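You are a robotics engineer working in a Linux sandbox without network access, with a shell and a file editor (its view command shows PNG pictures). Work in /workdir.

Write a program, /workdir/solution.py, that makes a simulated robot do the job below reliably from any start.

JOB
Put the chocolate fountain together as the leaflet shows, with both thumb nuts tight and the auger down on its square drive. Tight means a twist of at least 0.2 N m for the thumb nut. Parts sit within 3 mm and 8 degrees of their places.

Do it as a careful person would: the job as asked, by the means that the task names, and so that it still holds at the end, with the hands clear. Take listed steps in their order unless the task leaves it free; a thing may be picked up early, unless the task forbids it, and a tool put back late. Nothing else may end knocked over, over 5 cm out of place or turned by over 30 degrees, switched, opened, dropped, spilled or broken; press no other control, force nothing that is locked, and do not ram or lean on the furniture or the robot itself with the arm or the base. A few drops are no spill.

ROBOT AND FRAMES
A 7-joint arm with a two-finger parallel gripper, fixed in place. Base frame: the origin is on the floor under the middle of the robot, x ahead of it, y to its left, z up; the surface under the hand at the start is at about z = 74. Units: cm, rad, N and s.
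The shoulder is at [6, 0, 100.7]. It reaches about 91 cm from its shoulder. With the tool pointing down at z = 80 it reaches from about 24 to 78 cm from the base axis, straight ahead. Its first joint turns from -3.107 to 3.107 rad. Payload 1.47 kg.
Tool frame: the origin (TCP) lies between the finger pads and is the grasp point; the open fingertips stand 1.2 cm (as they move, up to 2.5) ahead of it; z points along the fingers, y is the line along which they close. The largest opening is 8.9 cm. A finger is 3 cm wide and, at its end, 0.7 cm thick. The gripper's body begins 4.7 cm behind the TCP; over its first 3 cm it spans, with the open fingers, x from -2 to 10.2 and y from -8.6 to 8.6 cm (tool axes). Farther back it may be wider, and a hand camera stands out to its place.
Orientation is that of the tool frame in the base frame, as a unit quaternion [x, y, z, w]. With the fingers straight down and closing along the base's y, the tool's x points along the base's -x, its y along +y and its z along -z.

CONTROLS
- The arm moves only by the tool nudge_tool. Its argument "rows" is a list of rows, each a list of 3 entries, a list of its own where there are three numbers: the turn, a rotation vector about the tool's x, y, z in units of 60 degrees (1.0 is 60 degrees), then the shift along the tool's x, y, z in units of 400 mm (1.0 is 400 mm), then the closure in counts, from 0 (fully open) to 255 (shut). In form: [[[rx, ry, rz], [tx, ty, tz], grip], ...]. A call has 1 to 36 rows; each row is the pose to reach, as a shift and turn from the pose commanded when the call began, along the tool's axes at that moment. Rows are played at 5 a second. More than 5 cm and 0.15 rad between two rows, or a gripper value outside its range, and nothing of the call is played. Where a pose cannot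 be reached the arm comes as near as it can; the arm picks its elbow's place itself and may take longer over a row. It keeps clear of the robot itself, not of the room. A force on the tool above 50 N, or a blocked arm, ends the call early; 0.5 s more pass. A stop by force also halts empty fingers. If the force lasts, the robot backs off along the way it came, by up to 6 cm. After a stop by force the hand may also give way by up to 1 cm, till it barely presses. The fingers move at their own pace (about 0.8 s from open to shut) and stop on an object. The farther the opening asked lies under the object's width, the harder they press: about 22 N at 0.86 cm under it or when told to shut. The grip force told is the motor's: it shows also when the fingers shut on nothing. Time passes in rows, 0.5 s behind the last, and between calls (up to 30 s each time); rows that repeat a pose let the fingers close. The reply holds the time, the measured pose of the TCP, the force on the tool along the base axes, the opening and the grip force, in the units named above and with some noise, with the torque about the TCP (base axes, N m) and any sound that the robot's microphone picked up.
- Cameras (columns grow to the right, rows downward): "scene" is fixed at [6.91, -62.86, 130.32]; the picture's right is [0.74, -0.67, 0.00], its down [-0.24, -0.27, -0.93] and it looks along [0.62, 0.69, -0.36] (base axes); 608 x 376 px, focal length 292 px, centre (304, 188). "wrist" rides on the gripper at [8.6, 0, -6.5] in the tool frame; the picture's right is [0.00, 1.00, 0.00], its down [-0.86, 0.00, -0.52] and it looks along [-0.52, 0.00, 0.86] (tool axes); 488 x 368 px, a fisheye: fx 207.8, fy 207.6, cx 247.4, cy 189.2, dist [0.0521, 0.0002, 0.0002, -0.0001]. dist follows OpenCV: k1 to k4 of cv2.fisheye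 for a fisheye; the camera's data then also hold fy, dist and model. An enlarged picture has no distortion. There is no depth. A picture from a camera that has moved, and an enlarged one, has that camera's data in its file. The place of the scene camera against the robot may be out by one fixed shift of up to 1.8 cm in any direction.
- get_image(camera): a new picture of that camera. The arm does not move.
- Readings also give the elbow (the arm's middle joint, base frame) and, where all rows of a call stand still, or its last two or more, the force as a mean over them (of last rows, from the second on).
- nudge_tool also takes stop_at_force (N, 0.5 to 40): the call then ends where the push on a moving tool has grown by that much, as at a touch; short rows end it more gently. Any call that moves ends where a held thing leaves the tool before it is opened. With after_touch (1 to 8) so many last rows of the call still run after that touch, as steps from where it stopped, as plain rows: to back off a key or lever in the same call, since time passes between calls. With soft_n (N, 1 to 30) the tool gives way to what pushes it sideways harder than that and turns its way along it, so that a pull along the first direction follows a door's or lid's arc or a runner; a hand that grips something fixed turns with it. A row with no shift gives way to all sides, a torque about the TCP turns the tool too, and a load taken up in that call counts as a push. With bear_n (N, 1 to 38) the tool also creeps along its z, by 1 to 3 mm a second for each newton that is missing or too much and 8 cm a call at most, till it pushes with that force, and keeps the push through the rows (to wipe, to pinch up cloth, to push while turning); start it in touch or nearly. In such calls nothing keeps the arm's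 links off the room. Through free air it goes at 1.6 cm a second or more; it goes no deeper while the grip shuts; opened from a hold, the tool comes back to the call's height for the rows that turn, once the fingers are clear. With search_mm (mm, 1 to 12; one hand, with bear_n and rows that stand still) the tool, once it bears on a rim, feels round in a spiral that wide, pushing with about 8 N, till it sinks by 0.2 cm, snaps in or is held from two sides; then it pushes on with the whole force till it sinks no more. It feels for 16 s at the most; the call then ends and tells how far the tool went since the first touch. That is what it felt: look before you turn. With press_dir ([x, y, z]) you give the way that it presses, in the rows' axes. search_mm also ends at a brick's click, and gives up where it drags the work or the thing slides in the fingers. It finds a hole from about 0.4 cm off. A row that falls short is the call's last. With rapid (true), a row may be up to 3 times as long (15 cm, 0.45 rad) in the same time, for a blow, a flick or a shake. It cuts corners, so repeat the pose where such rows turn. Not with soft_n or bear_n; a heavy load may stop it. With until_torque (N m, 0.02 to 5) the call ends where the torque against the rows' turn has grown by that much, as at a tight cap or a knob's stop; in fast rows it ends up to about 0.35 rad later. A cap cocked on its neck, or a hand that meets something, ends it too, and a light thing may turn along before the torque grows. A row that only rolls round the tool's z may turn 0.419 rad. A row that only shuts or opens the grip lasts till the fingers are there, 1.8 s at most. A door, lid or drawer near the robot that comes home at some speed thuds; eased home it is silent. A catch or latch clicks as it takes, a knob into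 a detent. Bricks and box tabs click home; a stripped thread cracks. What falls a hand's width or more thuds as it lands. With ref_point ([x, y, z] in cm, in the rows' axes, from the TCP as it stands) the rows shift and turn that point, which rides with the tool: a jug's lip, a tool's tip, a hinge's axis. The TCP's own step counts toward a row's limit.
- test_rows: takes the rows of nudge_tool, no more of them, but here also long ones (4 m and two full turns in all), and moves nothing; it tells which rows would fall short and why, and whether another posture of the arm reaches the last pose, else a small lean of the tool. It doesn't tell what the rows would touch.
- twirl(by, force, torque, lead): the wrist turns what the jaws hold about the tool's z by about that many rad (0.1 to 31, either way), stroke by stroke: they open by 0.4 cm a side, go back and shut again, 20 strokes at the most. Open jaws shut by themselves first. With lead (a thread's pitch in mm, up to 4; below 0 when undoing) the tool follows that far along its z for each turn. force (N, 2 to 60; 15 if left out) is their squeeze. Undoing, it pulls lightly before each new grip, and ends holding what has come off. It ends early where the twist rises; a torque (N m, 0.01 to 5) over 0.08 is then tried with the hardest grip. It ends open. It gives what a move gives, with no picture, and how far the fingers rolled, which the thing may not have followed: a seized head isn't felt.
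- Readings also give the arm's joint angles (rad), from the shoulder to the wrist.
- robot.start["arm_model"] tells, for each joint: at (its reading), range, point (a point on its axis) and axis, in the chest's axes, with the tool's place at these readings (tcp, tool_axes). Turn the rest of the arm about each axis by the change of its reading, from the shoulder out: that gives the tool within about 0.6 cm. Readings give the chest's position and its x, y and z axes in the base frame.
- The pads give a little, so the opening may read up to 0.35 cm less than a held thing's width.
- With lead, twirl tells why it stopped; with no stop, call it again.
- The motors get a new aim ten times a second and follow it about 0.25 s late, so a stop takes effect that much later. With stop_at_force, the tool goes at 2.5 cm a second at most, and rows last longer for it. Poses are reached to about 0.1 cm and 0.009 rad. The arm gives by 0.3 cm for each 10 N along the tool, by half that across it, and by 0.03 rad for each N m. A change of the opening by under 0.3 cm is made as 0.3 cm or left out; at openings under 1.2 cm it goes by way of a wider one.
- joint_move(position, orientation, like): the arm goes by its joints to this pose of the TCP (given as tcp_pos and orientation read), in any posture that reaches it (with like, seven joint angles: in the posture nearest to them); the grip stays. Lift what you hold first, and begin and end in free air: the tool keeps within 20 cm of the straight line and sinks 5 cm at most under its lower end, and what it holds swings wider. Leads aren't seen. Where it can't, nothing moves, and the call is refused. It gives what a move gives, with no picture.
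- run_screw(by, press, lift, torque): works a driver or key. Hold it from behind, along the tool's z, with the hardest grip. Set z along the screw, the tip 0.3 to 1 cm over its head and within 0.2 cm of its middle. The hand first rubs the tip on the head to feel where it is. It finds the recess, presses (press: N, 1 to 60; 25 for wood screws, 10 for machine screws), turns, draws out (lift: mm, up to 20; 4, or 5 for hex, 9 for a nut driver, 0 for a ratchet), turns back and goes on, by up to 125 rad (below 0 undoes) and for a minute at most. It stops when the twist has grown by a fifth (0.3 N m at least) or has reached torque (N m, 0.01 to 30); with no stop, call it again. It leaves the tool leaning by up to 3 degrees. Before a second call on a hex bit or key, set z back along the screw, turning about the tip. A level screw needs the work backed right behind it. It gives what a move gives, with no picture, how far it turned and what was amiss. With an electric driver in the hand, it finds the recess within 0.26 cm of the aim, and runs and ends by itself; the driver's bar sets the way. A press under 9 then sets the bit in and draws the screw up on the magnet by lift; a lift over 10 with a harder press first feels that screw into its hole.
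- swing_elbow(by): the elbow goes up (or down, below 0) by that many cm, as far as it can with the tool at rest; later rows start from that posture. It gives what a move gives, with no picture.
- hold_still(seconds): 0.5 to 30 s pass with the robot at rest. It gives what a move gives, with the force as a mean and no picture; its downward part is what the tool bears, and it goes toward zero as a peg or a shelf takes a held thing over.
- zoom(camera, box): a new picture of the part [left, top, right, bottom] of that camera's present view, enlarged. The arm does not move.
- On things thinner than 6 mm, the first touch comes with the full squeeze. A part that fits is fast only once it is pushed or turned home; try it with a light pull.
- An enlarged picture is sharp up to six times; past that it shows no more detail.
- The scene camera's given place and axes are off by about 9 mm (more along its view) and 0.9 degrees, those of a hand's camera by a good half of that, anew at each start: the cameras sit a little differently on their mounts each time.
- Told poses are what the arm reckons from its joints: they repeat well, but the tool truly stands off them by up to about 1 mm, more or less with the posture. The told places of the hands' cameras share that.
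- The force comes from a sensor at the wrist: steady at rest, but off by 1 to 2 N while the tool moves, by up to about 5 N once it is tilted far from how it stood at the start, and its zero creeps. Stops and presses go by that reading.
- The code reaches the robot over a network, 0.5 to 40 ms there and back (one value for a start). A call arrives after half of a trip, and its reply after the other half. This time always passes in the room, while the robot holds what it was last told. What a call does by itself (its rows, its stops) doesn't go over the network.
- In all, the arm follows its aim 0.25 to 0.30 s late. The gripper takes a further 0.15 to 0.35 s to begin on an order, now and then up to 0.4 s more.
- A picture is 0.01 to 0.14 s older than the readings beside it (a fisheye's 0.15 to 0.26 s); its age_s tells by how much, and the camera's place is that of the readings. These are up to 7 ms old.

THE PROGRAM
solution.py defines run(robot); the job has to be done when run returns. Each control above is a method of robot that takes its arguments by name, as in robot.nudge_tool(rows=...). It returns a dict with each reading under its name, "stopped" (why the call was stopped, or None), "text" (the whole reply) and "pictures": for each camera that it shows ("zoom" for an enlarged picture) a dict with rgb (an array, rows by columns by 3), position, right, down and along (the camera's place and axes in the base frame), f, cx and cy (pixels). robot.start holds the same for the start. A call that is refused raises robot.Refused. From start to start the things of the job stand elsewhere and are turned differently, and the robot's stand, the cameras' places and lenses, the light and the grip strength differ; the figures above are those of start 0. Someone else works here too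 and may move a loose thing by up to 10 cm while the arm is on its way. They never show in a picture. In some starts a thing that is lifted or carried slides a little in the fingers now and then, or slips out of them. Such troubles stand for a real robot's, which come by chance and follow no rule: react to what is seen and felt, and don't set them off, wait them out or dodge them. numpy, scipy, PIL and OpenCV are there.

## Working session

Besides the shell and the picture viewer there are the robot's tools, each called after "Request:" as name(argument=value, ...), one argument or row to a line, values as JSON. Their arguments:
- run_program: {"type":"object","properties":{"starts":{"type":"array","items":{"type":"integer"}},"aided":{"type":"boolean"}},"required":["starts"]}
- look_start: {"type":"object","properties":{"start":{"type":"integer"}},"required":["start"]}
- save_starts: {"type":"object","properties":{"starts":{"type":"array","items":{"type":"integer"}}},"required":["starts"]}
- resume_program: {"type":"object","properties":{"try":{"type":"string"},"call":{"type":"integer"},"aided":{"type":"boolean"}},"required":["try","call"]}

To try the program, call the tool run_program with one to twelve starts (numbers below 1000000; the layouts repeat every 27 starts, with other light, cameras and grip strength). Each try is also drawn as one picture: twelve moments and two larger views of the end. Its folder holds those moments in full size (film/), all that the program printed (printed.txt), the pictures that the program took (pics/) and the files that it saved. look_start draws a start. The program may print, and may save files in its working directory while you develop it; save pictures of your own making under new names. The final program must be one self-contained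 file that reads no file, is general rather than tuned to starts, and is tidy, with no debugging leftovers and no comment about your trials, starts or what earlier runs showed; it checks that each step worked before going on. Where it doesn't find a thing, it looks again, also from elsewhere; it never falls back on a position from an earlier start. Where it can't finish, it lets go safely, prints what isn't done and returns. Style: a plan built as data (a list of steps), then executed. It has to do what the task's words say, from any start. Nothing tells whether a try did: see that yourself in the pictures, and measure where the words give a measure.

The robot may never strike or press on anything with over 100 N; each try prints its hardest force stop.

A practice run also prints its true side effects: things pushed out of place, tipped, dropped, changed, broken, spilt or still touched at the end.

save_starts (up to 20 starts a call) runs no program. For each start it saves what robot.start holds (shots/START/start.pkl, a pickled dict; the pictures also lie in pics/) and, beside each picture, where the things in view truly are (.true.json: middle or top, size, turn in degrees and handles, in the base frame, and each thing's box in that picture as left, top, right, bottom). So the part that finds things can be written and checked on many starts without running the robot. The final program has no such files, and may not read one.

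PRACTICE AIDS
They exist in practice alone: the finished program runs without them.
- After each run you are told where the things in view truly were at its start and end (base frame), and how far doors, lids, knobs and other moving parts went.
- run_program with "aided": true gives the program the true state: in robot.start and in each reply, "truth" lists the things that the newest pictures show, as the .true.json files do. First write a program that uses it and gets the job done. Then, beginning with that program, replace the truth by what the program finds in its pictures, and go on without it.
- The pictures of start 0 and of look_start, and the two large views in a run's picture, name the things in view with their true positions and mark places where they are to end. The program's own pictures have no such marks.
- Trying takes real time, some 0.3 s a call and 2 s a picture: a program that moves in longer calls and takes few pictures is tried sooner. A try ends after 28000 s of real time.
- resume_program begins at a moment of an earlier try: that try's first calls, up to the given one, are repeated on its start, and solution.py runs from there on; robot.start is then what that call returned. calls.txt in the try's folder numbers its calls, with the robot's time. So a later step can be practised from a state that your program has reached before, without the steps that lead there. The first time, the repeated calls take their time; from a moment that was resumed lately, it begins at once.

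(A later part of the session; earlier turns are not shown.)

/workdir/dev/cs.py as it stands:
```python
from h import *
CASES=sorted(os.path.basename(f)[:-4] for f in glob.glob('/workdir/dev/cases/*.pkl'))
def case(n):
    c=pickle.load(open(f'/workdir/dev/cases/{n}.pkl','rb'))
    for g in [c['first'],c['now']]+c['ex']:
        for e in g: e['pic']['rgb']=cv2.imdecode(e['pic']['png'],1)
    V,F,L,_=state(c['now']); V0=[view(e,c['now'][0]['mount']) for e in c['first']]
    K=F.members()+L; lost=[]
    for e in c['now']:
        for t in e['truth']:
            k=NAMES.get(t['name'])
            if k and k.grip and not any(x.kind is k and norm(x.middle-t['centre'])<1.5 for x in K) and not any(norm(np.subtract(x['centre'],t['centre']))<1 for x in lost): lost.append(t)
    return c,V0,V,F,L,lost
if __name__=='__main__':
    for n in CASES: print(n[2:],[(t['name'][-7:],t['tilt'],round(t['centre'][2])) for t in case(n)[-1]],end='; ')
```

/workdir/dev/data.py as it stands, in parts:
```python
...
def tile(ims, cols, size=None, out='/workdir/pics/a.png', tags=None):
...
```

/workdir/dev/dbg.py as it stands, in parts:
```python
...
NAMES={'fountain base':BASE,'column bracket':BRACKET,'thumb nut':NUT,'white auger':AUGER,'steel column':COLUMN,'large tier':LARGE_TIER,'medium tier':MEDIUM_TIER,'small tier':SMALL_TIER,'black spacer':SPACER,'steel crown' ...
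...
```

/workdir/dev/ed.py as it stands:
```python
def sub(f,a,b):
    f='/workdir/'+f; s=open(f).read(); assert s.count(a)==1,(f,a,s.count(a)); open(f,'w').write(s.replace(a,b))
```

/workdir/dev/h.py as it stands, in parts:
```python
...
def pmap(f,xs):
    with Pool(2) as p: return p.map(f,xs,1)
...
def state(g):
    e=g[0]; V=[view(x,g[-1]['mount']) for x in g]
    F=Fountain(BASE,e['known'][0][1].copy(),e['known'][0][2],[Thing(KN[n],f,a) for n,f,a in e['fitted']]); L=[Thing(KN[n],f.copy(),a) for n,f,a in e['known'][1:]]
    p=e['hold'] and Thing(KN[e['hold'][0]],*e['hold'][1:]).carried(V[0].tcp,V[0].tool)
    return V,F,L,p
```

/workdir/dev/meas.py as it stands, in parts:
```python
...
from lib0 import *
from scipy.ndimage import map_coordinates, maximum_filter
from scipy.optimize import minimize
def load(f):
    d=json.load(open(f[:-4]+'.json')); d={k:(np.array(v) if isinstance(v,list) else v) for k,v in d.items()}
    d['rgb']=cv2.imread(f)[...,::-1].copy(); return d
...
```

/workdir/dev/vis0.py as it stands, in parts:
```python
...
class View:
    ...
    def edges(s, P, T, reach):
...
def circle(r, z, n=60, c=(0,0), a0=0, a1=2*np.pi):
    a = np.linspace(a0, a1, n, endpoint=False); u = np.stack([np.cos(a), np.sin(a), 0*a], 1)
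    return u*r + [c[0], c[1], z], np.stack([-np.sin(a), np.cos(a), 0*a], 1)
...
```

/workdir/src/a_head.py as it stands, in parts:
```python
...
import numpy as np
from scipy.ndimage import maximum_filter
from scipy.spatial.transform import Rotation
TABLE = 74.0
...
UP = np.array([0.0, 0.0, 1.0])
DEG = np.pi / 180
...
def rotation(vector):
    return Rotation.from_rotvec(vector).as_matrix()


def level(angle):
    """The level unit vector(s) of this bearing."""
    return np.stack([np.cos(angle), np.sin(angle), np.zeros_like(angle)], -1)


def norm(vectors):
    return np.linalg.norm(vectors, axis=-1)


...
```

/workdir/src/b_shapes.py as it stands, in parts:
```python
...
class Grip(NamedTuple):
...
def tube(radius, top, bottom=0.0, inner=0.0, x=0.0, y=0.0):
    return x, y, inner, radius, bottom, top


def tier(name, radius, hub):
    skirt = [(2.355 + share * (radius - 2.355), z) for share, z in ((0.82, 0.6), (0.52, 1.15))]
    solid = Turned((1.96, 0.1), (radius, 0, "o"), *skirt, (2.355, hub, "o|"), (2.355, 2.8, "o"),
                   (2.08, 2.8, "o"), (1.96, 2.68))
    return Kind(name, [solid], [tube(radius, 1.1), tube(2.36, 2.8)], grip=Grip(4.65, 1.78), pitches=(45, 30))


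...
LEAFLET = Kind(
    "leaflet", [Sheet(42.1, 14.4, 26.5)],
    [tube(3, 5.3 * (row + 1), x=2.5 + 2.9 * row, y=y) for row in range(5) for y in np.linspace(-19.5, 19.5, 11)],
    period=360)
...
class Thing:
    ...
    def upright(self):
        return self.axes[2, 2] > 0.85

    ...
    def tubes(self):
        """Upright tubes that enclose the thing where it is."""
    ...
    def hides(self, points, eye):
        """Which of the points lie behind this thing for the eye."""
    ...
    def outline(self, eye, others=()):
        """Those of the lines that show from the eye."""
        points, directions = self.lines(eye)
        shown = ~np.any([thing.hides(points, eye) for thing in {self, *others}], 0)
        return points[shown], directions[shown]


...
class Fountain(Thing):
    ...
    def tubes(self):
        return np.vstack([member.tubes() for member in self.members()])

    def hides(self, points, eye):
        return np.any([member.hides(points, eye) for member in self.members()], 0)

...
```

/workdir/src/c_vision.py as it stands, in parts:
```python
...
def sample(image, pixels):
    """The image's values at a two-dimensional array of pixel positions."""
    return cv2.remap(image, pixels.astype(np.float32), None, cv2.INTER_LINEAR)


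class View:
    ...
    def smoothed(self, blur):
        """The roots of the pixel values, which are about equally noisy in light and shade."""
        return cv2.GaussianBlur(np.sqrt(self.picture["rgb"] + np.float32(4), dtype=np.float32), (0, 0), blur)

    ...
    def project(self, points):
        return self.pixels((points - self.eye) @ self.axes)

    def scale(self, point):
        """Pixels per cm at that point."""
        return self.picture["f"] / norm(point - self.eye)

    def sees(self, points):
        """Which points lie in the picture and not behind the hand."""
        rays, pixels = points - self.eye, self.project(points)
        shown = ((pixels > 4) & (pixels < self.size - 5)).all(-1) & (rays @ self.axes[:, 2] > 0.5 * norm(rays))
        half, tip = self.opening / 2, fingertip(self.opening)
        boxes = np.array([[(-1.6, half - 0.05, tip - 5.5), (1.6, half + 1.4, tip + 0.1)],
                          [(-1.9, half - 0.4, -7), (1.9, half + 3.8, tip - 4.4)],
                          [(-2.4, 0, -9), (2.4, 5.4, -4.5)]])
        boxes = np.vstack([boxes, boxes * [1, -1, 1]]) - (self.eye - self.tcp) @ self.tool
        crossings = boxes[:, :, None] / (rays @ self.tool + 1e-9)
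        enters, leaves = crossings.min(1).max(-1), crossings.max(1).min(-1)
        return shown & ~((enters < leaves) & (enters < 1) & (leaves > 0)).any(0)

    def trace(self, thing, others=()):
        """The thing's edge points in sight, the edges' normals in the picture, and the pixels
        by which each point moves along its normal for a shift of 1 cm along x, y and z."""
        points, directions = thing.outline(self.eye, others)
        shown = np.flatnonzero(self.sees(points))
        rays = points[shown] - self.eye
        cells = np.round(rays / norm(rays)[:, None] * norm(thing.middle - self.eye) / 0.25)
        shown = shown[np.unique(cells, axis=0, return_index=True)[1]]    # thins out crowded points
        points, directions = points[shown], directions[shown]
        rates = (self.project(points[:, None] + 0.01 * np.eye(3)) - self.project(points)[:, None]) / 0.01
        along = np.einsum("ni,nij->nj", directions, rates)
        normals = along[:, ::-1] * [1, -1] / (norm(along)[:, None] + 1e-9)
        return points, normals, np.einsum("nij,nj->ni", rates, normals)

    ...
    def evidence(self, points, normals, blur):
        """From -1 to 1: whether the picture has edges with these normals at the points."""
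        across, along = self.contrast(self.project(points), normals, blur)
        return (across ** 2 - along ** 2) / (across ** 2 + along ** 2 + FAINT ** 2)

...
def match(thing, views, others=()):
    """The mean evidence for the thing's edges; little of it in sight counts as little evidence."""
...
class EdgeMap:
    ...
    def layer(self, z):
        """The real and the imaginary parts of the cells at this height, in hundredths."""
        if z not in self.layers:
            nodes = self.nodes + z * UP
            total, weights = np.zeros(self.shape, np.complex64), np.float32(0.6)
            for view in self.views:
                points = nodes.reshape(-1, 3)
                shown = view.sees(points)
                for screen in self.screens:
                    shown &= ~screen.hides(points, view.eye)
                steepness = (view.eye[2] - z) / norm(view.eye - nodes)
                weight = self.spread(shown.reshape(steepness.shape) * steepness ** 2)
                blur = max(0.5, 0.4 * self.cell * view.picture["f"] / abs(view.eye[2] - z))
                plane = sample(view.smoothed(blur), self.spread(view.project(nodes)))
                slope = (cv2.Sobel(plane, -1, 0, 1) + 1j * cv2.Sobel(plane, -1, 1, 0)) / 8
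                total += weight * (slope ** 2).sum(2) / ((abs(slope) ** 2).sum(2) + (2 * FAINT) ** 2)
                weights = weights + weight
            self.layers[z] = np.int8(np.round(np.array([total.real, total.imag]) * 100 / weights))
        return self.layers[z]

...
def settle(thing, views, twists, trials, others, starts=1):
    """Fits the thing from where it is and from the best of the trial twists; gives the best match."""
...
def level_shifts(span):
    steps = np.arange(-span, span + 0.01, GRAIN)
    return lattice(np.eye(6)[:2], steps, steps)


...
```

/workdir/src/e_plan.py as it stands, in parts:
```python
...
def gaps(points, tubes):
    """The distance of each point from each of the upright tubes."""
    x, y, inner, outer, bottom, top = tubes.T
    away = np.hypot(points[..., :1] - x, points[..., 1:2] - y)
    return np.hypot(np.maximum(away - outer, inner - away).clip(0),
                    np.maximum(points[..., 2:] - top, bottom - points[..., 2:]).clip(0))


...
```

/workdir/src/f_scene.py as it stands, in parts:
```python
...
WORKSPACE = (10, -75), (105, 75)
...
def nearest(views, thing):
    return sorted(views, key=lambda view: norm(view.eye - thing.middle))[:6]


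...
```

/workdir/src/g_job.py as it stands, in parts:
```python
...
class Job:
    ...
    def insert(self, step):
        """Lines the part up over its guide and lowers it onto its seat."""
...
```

View /workdir/pics/a.png

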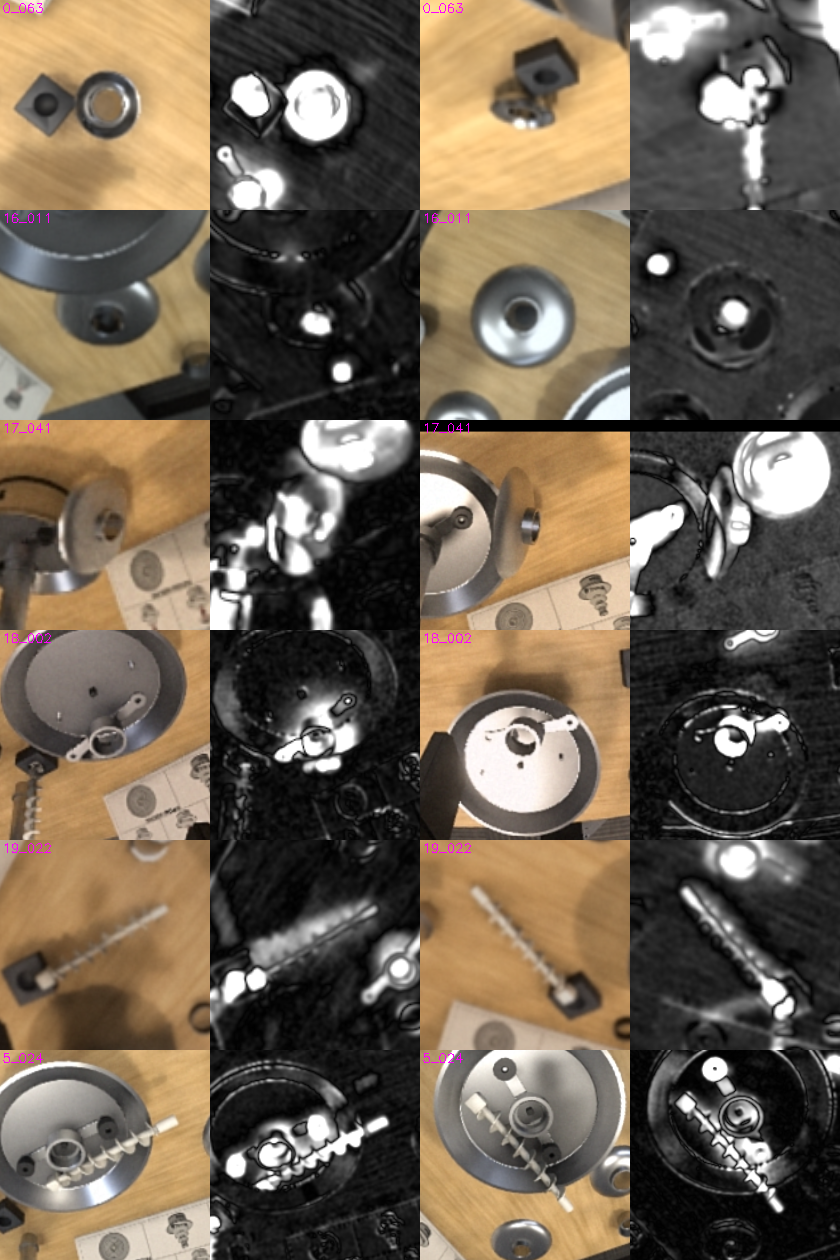

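```bash
cd /workdir/dev; cat > ../src/cc_hunt.py <<'EOF'
# ---------------------------------------------------------------- seeing what has fallen

class Changes:
    """Where in the space over the table something has come or gone between two sets of like pictures."""

    def __init__(self, before, after, low, high, screens):
        self.low = np.array([*low, TABLE + 0.5])
        cells = np.moveaxis(np.indices([*np.subtract(high, low), 16]), 0, -1) + self.low
        changed, count = np.zeros(cells.shape[:3]), np.ones(cells.shape[:3])
        for old, new in zip(before, after):
            old_image, new_image = old.smoothed(1), new.smoothed(1)
            gain = np.median(new_image / old_image, (0, 1))
            difference = norm(new_image - gain * old_image).clip(max=1) ** 2
            for z in range(cells.shape[2]):
                shown = new.sees(cells[:, :, z].reshape(-1, 3), screens).reshape(cells.shape[:2])
                changed[:, :, z] += shown * sample(difference, new.project(cells[:, :, z]))
                count[:, :, z] += shown
        self.share = changed / count
        self.places = cells[self.share > 0.55]

    def at(self, points):
        """In what share of the pictures that show each point it has changed."""
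        return map_coordinates(self.share, (points - self.low).T, order=1, mode="nearest").T


@lru_cache
def aspects(kind):
    """Directions all round the kind's middle and, for each, some edge points that show and their directions."""
    thing = Thing(kind, -kind.height / 2 * UP, np.eye(3))
    heights = np.linspace(-1, 1, 300)[:, None]
    sides = np.sqrt(1 - heights ** 2) * level(2.4 * np.arange(300)) + heights * UP
    outlines = [np.array(thing.outline(40 * side)) for side in sides]
    return sides, np.float32([lines[:, np.linspace(0, lines.shape[1] - 1, 60, dtype=int)] for lines in outlines])


def rate_poses(kind, middles, axes, views, blur):
    """Roughly what `match` gives, for many poses at once."""
    sides, outlines = aspects(kind)
    total, count = 0, 30
    for view in views:
        lines = outlines[(np.einsum("ni,nij->nj", view.eye - middles, axes) @ sides.T).argmax(1)]
        points, directions = lines.swapaxes(0, 1) @ axes.swapaxes(1, 2)
        points += middles[:, None]
        pixels = view.project(points)
        along = view.project(points + 0.01 * directions) - pixels
        normals = along[..., ::-1] * [1, -1] / (norm(along)[..., None] + 1e-9)
        shown = view.sees(middles)
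        total += shown * view.evidence(points, normals, blur * view.scale(middles).mean()).sum(1)
        count += shown * 60
    return total / count


def evolve(kind, middles, axes, rate, sizes, random):
    """Improves the poses by trial; before each round only so many of the best are kept."""
    scores = rate(middles, axes)
    for size in sizes:
        best = np.argsort(-scores)[:size]
        middles, axes, scores = middles[best], axes[best], scores[best]
        for _ in range(12):
            steps = random.normal(size=(len(best), 6)) * np.exp(random.uniform(-3, 0, (len(best), 6)))
            new_middles = middles + np.einsum("nij,nj->ni", axes, steps[:, :3])
            new_axes = axes @ rotation(steps[:, 3:] / [kind.size, kind.size, kind.radius] * 1.5)
            new_scores = rate(new_middles, new_axes)
            better = new_scores > scores
            middles[better], axes[better], scores[better] = new_middles[better], new_axes[better], new_scores[better]
    best = np.argsort(-scores)
    return middles[best], axes[best], scores[best]


EOF
cat > /tmp/e.py <<'EOF'
import sys; sys.path.insert(0,'/workdir/dev')
from ed import sub
V='src/c_vision.py'
sub('src/a_head.py','import maximum_filter','import map_coordinates, maximum_filter')
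sub(V,'''    def sees(self, points):
        """Which points lie in the picture and not behind the hand."""''','''    def sees(self, points, screens=()):
        """Which points lie in the picture, and neither behind the hand nor behind one of the screens."""''')
sub(V,'''        return shown & ~((enters < leaves) & (enters < 1) & (leaves > 0)).any(0)
''','''        shown &= ~((enters < leaves) & (enters < 1) & (leaves > 0)).any(0)
        for screen in screens:
            shown[shown] = ~screen.hides(points[shown], self.eye)
        return shown
''')
sub(V,'''                points = nodes.reshape(-1, 3)
                shown = view.sees(points)
                for screen in self.screens:
                    shown &= ~screen.hides(points, view.eye)
''','''                shown = view.sees(nodes.reshape(-1, 3), self.screens)
''')
EOF
python /tmp/e.py; mv ../src/c_vision.py ../src/c1_vision.py; mv ../src/cc_hunt.py ../src/c2_hunt.py; cat > d2.py <<'EOF'
from cs import *
def one(n):
    c,V0,V,F,L,lost=case(n); p=np.array(lost[0]['centre']); t=time.time()
    C=Changes([v for v in V0 if v.fisheye],[v for v in V if v.fisheye],*WORKSPACE,[F]+[x for x in L if x.kind is LEAFLET])
    im=cv2.resize(np.uint8(255*C.share.max(2)),None,fx=2.6,fy=2.6,interpolation=0); im=np.dstack([im,im,im*(im<140)])
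    cv2.circle(im,tuple(int(x) for x in ((p-C.low)[1::-1]+.5)*2.6),2,(255,0,0),-1)
    return im,f'{n[9:]} {len(C.places)} {C.at(p[None])[0]:.2f} {time.time()-t:.0f}s'
O=pmap(one,['018_start0_063','018_start16_011','018_start17_041','018_start18_002','018_start19_022','018_start5_024','018_start7_010','018_start17_012','017_start13_045'])
tile([o[0] for o in O],3,tags=[o[1] for o in O])
EOF
python d2.py
```

```text
(no output)
```

View /workdir/pics/a.png

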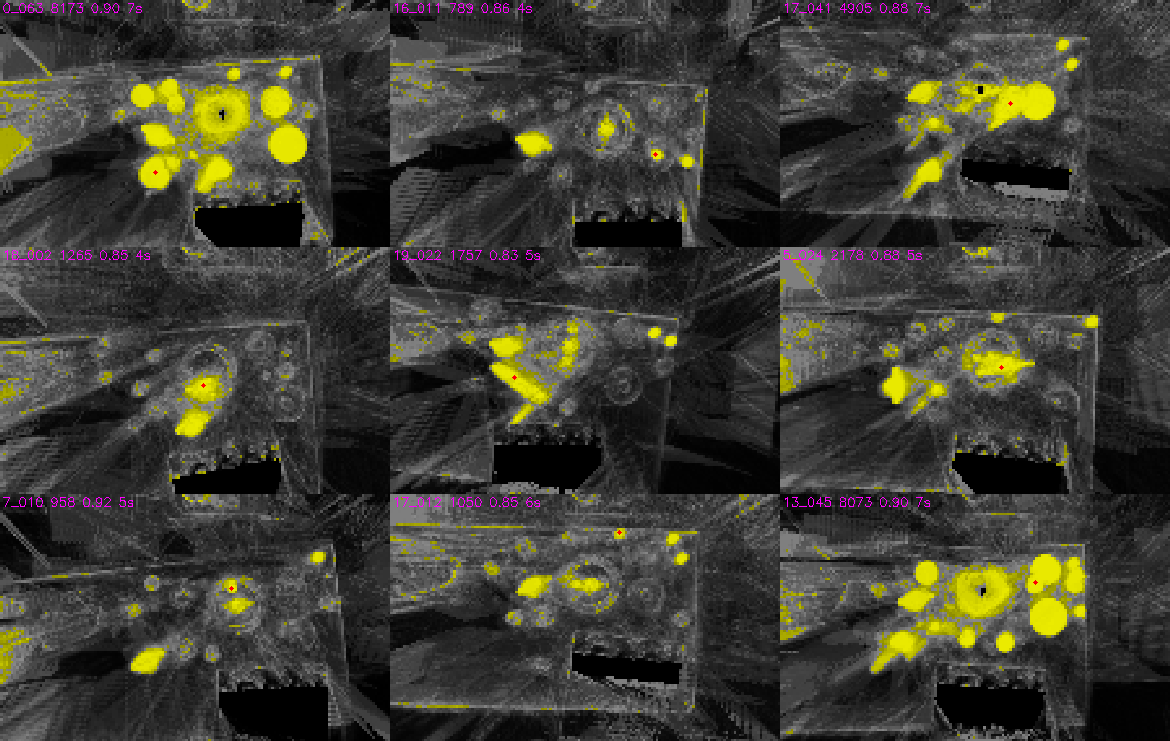

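```bash
cd /workdir/dev; cat >> ../src/c2_hunt.py <<'EOF'
def hunt(kind, places, changes, views, blurs):
    """Poses of any slant near the places, best first and unlike each other, that suit the changes and the edges."""
    random = np.random.default_rng(0)
    skin = aspects(kind)[1][::30, 0, ::7].reshape(-1, 3)

    def rate(middles, axes, blur):
        points = middles[:, None] + skin @ axes.swapaxes(1, 2)
        score = changes.at(points).clip(max=CHANGED).mean(1) - (TABLE - 0.2 - points[..., 2].min(1)).clip(0) / 5
        return score + (rate_poses(kind, middles, axes, views, blur) if blur else 0)

    batches = []
    for _ in range(10):
        middles = random.choice(places, 2000) + random.uniform(-0.5, 0.5, (2000, 3))
        axes = Rotation.random(2000, random).as_matrix()
        if kind.size > 4.5:
            middles, axes, _ = evolve(kind, middles, axes, partial(rate, blur=0), (400, 200, 200), random)
        best = np.argsort(-rate(middles, axes, blurs[0]))[:80]
        batches.append((middles[best], axes[best]))
    middles, axes = map(np.vstack, zip(*batches))
    for blur, sizes in zip(blurs, ((800, 500, 300, 200), (150, 100, 100, 60), (60, 60, 40, 40))):
        middles, axes, scores = evolve(kind, middles, axes, partial(rate, blur=blur), sizes, random)
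    return [Thing(kind, middle - frame[:, 2] * kind.height / 2, frame) for middle, frame in zip(middles, axes)], scores


EOF
sed -i 's/self.share > 0.55/self.share > CHANGED/; s/^class Changes:/CHANGED = 0.7        # the share of pictures from which a place counts as changed\n\n\nclass Changes:/' ../src/c2_hunt.py
cat > d3.py <<'EOF'
from cs import *
SEL=[n for n in CASES if n[2:] in '7_start13_045 7_start13_050 7_start15_020 7_start1_017 7_start1_030 7_start2_028 7_start7_026 8_start0_009 8_start0_029 8_start0_042 8_start0_048 8_start0_063 8_start16_011 8_start17_012 8_start17_030 8_start17_041 8_start18_002 8_start19_002 8_start19_022 8_start1_015 8_start5_024 8_start7_010 8_start7_047 7_start13_034'.split()]
def changes(n,V0,V,F,L):
    f=f'/tmp/ch_{n}.npy'
    if not os.path.exists(f): np.save(f,Changes([v for v in V0 if v.fisheye],[v for v in V if v.fisheye],*WORKSPACE,[F]+[x for x in L if x.kind is LEAFLET]).share)
    C=Changes([],[],*WORKSPACE,[]); C.share=np.load(f); C.places=np.argwhere(C.share>CHANGED)+C.low; return C
def one(n):
    c,V0,V,F,L,lost=case(n); p=np.array(lost[0]['centre']); k=NAMES[lost[0]['name']]; C=changes(n,V0,V,F,L); t=time.time()
    O=np.vstack([x.tubes() for x in [F]+L]); P=C.places[gaps(C.places,O).min(1)>0.3]
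    T,s=hunt(k,P,C,[v for v in V if v.fisheye],(.3,.2,.1))
    ok=[i for i,x in enumerate(T) if norm(x.middle-p)<2]; bad=[i for i in range(len(T)) if i not in ok]
    return f'{n[9:]:7}{k.name:12} t{lost[0]["tilt"]:3} n{len(ok):2} '+(f'rank {ok[0]} {s[ok[0]]:.2f} d{norm(T[ok[0]].middle-p):.1f} t{T[ok[0]].tilt/DEG:.0f}' if ok else 'NONE')+(f' bad {s[bad[0]]:.2f} d{norm(T[bad[0]].middle-p):.0f}' if bad else '')+f' {time.time()-t:.0f}s'
if __name__=='__main__': print('\n'.join(pmap(one,SEL)))
EOF
python - <<'EOF'
from ed import sub
sub('src/b_shapes.py','[tube(radius, 1.1), tube(2.36, 2.8)], grip=Grip(4.65, 1.78), pitches=(45, 30))','[tube(radius, 1.1, inner=1.96), tube(2.36, 2.8, inner=1.96)],\n                grip=Grip(4.65, 1.78), pitches=(45, 30))')
EOF
timeout 570 python d3.py
```

```text
13_034 spacer       t  0 n 0 NONE bad 0.99 d27 13s
13_045 crown        t180 n40 rank 0 1.28 d0.1 t177 13s
13_050 crown        t 80 n40 rank 0 1.14 d0.2 t81 13s
15_020 auger        t 90 n12 rank 0 0.89 d0.2 t91 bad 0.77 d9 9s
1_017  thumb nut    t 90 n40 rank 0 1.29 d0.4 t4 13s
1_030  auger        t 90 n 3 rank 0 0.83 d0.3 t90 bad 0.81 d18 10s
2_028  spacer       t 90 n40 rank 0 1.35 d0.1 t89 14s
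7_026  thumb nut    t180 n40 rank 0 1.19 d0.3 t178 14s
0_009  thumb nut    t180 n40 rank 0 1.20 d0.1 t8 14s
0_029  auger        t 90 n34 rank 0 0.89 d0.1 t89 bad 0.80 d18 10s
0_042  column       t  0 n 0 NONE bad 0.77 d18 10s
0_048  large tier   t  0 n14 rank 0 1.02 d0.2 t2 bad 0.89 d3 10s
0_063  small tier   t166 n40 rank 0 1.27 d0.2 t167 10s
16_011 thumb nut    t 48 n40 rank 0 1.13 d1.7 t138 14s
17_012 thumb nut    t 90 n40 rank 0 1.10 d0.4 t14 15s
17_030 column       t 91 n40 rank 0 1.06 d0.3 t91 10s
17_041 large tier   t 65 n30 rank 0 1.09 d0.2 t63 bad 1.06 d2 10s
18_002 bracket      t 12 n40 rank 0 1.24 d0.0 t13 10s
19_002 bracket      t  0 n34 rank 0 1.03 d0.2 t1 bad 0.99 d2 9s
19_022 auger        t100 n 8 rank 0 0.89 d0.2 t100 bad 0.85 d3 9s
1_015  thumb nut    t  0 n 0 NONE bad 1.01 d28 14s
5_024  auger        t 80 n26 rank 0 0.97 d0.2 t79 bad 0.76 d36 10s
7_010  thumb nut    t 90 n40 rank 0 1.17 d0.3 t9 14s
7_047  medium tier  t180 n40 rank 0 1.38 d0.1 t178 10s
```

```bash
cd /workdir/dev; cat > /tmp/e.py <<'EOF'
import sys; sys.path.insert(0,'/workdir/dev')
from ed import sub
H='/workdir/src/c2_hunt.py'
t=open(H).read(); t=t[:t.index('def evolve')]+'''def evolve(kind, middles, axes, rate, sizes):
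    """Improves the poses by trial. After each round only so many of the best, unlike each other, are kept."""
    scores = rate(middles, axes)
    for size, trials in zip([*sizes, None], [12] * len(sizes) + [0]):
        order = np.argsort(-scores)
        niches = np.round(np.hstack([middles, 2 * axes[:, :, 2], axes[:, :, 0] * (kind.period > 0)]))
        best = order[np.sort(np.unique(niches[order], axis=0, return_index=True)[1])[:size]]
        middles, axes, scores = middles[best], axes[best], scores[best]
        for _ in range(trials):
            steps = RANDOM.normal(size=(len(best), 6)) * np.exp(RANDOM.uniform(-3.5, 0, (len(best), 6)))
            new_middles = middles + np.einsum("nij,nj->ni", axes, steps[:, :3])
            new_axes = axes @ rotation(1.5 * steps[:, 3:] / [kind.size, kind.size, kind.radius])
            new_scores = rate(new_middles, new_axes)
            better = new_scores > scores
            middles[better], axes[better], scores[better] = new_middles[better], new_axes[better], new_scores[better]
    return middles, axes


def sharpen(kind, middles, axes, views, prior):
    """The things, best first, that come of drawing the poses onto the pictures' edges."""
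    for blur, sizes in ((0.22, (800, 500, 300, 200)), (0.15, (150, 100, 100, 60)), (0.1, (60, 40, 20, 20))):
        def rate(*poses):
            return prior(*poses) + rate_poses(kind, *poses, views, blur)
        middles, axes = evolve(kind, middles, axes, rate, sizes)
    return [Thing(kind, middle - frame[:, 2] * kind.height / 2, frame) for middle, frame in zip(middles, axes)]


def hunt(kind, places, changes, views):
    """The likeliest poses, of any slant, of a thing that has newly come to one of the places."""
    skin = aspects(kind)[1][::30, 0, ::7].reshape(-1, 3)

    def prior(middles, axes):
        points = middles[:, None] + skin @ axes.swapaxes(1, 2)
        return changes.at(points).clip(max=CHANGED).mean(1) - (TABLE - 0.2 - points[..., 2].min(1)).clip(0) / 5

    batches = []
    for _ in range(10):
        middles = RANDOM.choice(places, 2000) + RANDOM.uniform(-0.5, 0.5, (2000, 3))
        axes = Rotation.random(2000, RANDOM).as_matrix()
        if kind.size > 4.5:
            middles, axes = evolve(kind, middles, axes, prior, (400, 200, 200))
        best = np.argsort(-prior(middles, axes) - rate_poses(kind, middles, axes, views, 0.3))[:80]
        batches.append((middles[best], axes[best]))
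    return sharpen(kind, *map(np.vstack, zip(*batches)), views, prior)


def reorient(thing, views):
    """The likeliest poses of a thing whose middle is known better than its turn."""
    axes = thing.axes @ Rotation.concatenate([Rotation.create_group("D24"), Rotation.random(500, RANDOM)]).as_matrix()
    middles = thing.middle + RANDOM.normal(0, 0.2, (len(axes), 3))
    return sharpen(thing.kind, middles, axes, views, lambda middles, _: -(norm(middles - thing.middle) / 6) ** 4)


def settle_fallen(thing, views, others):
    """Finds a thing that may have any slant. One that hardly leans is taken to stand upright."""
    turns = 0.3 / np.array([thing.kind.size, thing.kind.size, thing.kind.radius]) * [1, 1, thing.kind.period > 0]
    twists = block_diag(0.3 * np.eye(3), (thing.axes * turns).T)
    score = settle(thing, views, twists, level_shifts(0), others, starts=0)
    if abs(thing.axes[2, 2]) > np.cos(0.25 / thing.kind.size):
        middle = thing.middle
        thing.axes = rotation(np.cross(thing.axes[:, 2], UP) * np.sign(thing.axes[2, 2])) @ thing.axes
        thing.foot = thing.foot + middle - thing.middle
    return score


'''
open(H,'w').write(t)
sub('src/c2_hunt.py','as changed\n','as changed\nRANDOM = np.random.default_rng(0)\n')
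sub('src/a_head.py','from scipy.ndimage','from scipy.linalg import block_diag\nfrom scipy.ndimage')
t=open('/workdir/dev/d3.py').read(); a=t.index('    T,s=hunt'); b=t.index("if __name__")
t=t[:a]+'''    W=[v for v in V if v.fisheye]; T=hunt(k,P,C,W); s=[match(x,nearest(W,x),[F]+L) for x in T]; o=np.argsort(s)[::-1]
    ok=[i for i in o if norm(T[i].middle-p)<2]; bad=[i for i in o if norm(T[i].middle-p)>5]
    out=f'{n[9:]:7}{k.name:12} t{lost[0]["tilt"]:3} '+(f'{s[ok[0]]:.2f} d{norm(T[ok[0]].middle-p):.1f} t{T[ok[0]].tilt/DEG:.0f}' if ok else 'NONE')+(f' bad {s[bad[0]]:.2f}' if bad else '')
    for g in c['ex'] if ok else []:
        Z=[v for v in state(g)[0] if not v.fisheye]
        if sum(v.sees(p[None])[0] for v in Z)<3: continue
        R=sorted([(settle_fallen(x,Z,[F]+L),i,x) for i,x in enumerate([T[ok[0]]]+reorient(T[ok[0]],Z))],reverse=True); b=R[0][2]
        alt=[r for r in R if r[2].axes[:,2]@b.axes[:,2]<.9]
        out+=f' | {R[0][0]:.2f} #{R[0][1]} {(b.middle-p).round(1)} t{b.tilt/DEG:.0f}'+(f' alt {alt[0][0]:.2f} t{alt[0][2].tilt/DEG:.0f}' if alt else ''); break
    return out+f' {time.time()-t:.0f}s'
SEL=[n for n in SEL if n[-6:] not in ('13_034','t0_042','t1_015')]
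'''+t[b:]
open('/workdir/dev/d3.py','w').write(t)
EOF
python /tmp/e.py; timeout 570 python d3.py
```

```text
13_045 crown        t180 0.71 d0.3 t174 bad 0.57 | 0.85 #0 [ 0.  -0.2  0.1] t180 alt 0.46 t24 18s
13_050 crown        t 80 0.42 d0.3 t82 bad 0.50 | 0.65 #2 [ 0.1 -0.2  0.1] t80 alt 0.18 t99 18s
15_020 auger        t 90 0.21 d0.2 t90 bad 0.13 | 0.69 #2 [-0.  -0.   0.2] t90 alt 0.36 t90 17s
1_017  thumb nut    t 90 0.67 d0.5 t13 bad 0.36 | 0.74 #3 [ 0.1 -0.1  0.1] t90 alt 0.40 t0 16s
1_030  auger        t 90 0.24 d0.5 t88 bad 0.20 | 0.61 #1 [ 0.1 -0.1  0.2] t89 alt 0.45 t89 17s
2_028  spacer       t 90 0.69 d0.1 t91 | 0.76 #1 [ 0.  -0.1  0.2] t89 alt 0.74 t90 17s
7_026  thumb nut    t180 0.61 d0.3 t2 | 0.75 #4 [ 0.  -0.1  0.2] t180 alt 0.65 t0 17s
0_009  thumb nut    t180 0.58 d0.2 t7 | 0.69 #3 [ 0.  -0.   0.1] t180 alt 0.65 t0 17s
0_029  auger        t 90 0.24 d0.1 t88 bad 0.16 | 0.72 #0 [ 0.  -0.1  0. ] t90 alt 0.42 t90 16s
0_048  large tier   t  0 0.53 d0.6 t5 bad 0.26 | 0.73 #1 [ 0.  -0.1  0.1] t0 alt 0.65 t180 13s
0_063  small tier   t166 0.67 d0.2 t169 | 0.86 #0 [-0.1 -0.   0.1] t165 alt 0.65 t167 11s
16_011 thumb nut    t 48 0.44 d1.3 t67 13s
17_012 thumb nut    t 90 0.53 d0.4 t19 bad 0.26 | 0.68 #1 [ 0.1 -0.   0.1] t90 alt 0.45 t83 15s
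17_030 column       t 91 0.44 d0.2 t89 | 0.63 #2 [-0.1 -0.1  0. ] t91 alt 0.41 t90 13s
17_041 large tier   t 65 0.49 d0.1 t64 8s
18_002 bracket      t 12 0.62 d0.1 t12 | 0.78 #2 [ 0.  -0.   0.1] t12 alt 0.37 t167 16s
19_002 bracket      t  0 0.55 d0.2 t3 | 0.83 #0 [ 0.2 -0.   0.1] t0 alt 0.40 t180 13s
19_022 auger        t100 0.18 d0.3 t100 10s
5_024  auger        t 80 0.45 d0.2 t79 bad 0.16 | 0.63 #0 [-0.   0.1  0. ] t79 alt 0.52 t99 20s
7_010  thumb nut    t 90 0.59 d0.4 t20 | 0.65 #1 [-0.  -0.1  0.1] t90 alt 0.55 t89 17s
7_047  medium tier  t180 0.83 d0.1 t178 | 0.86 #0 [ 0.1 -0.   0. ] t180 alt 0.45 t15 12s
```

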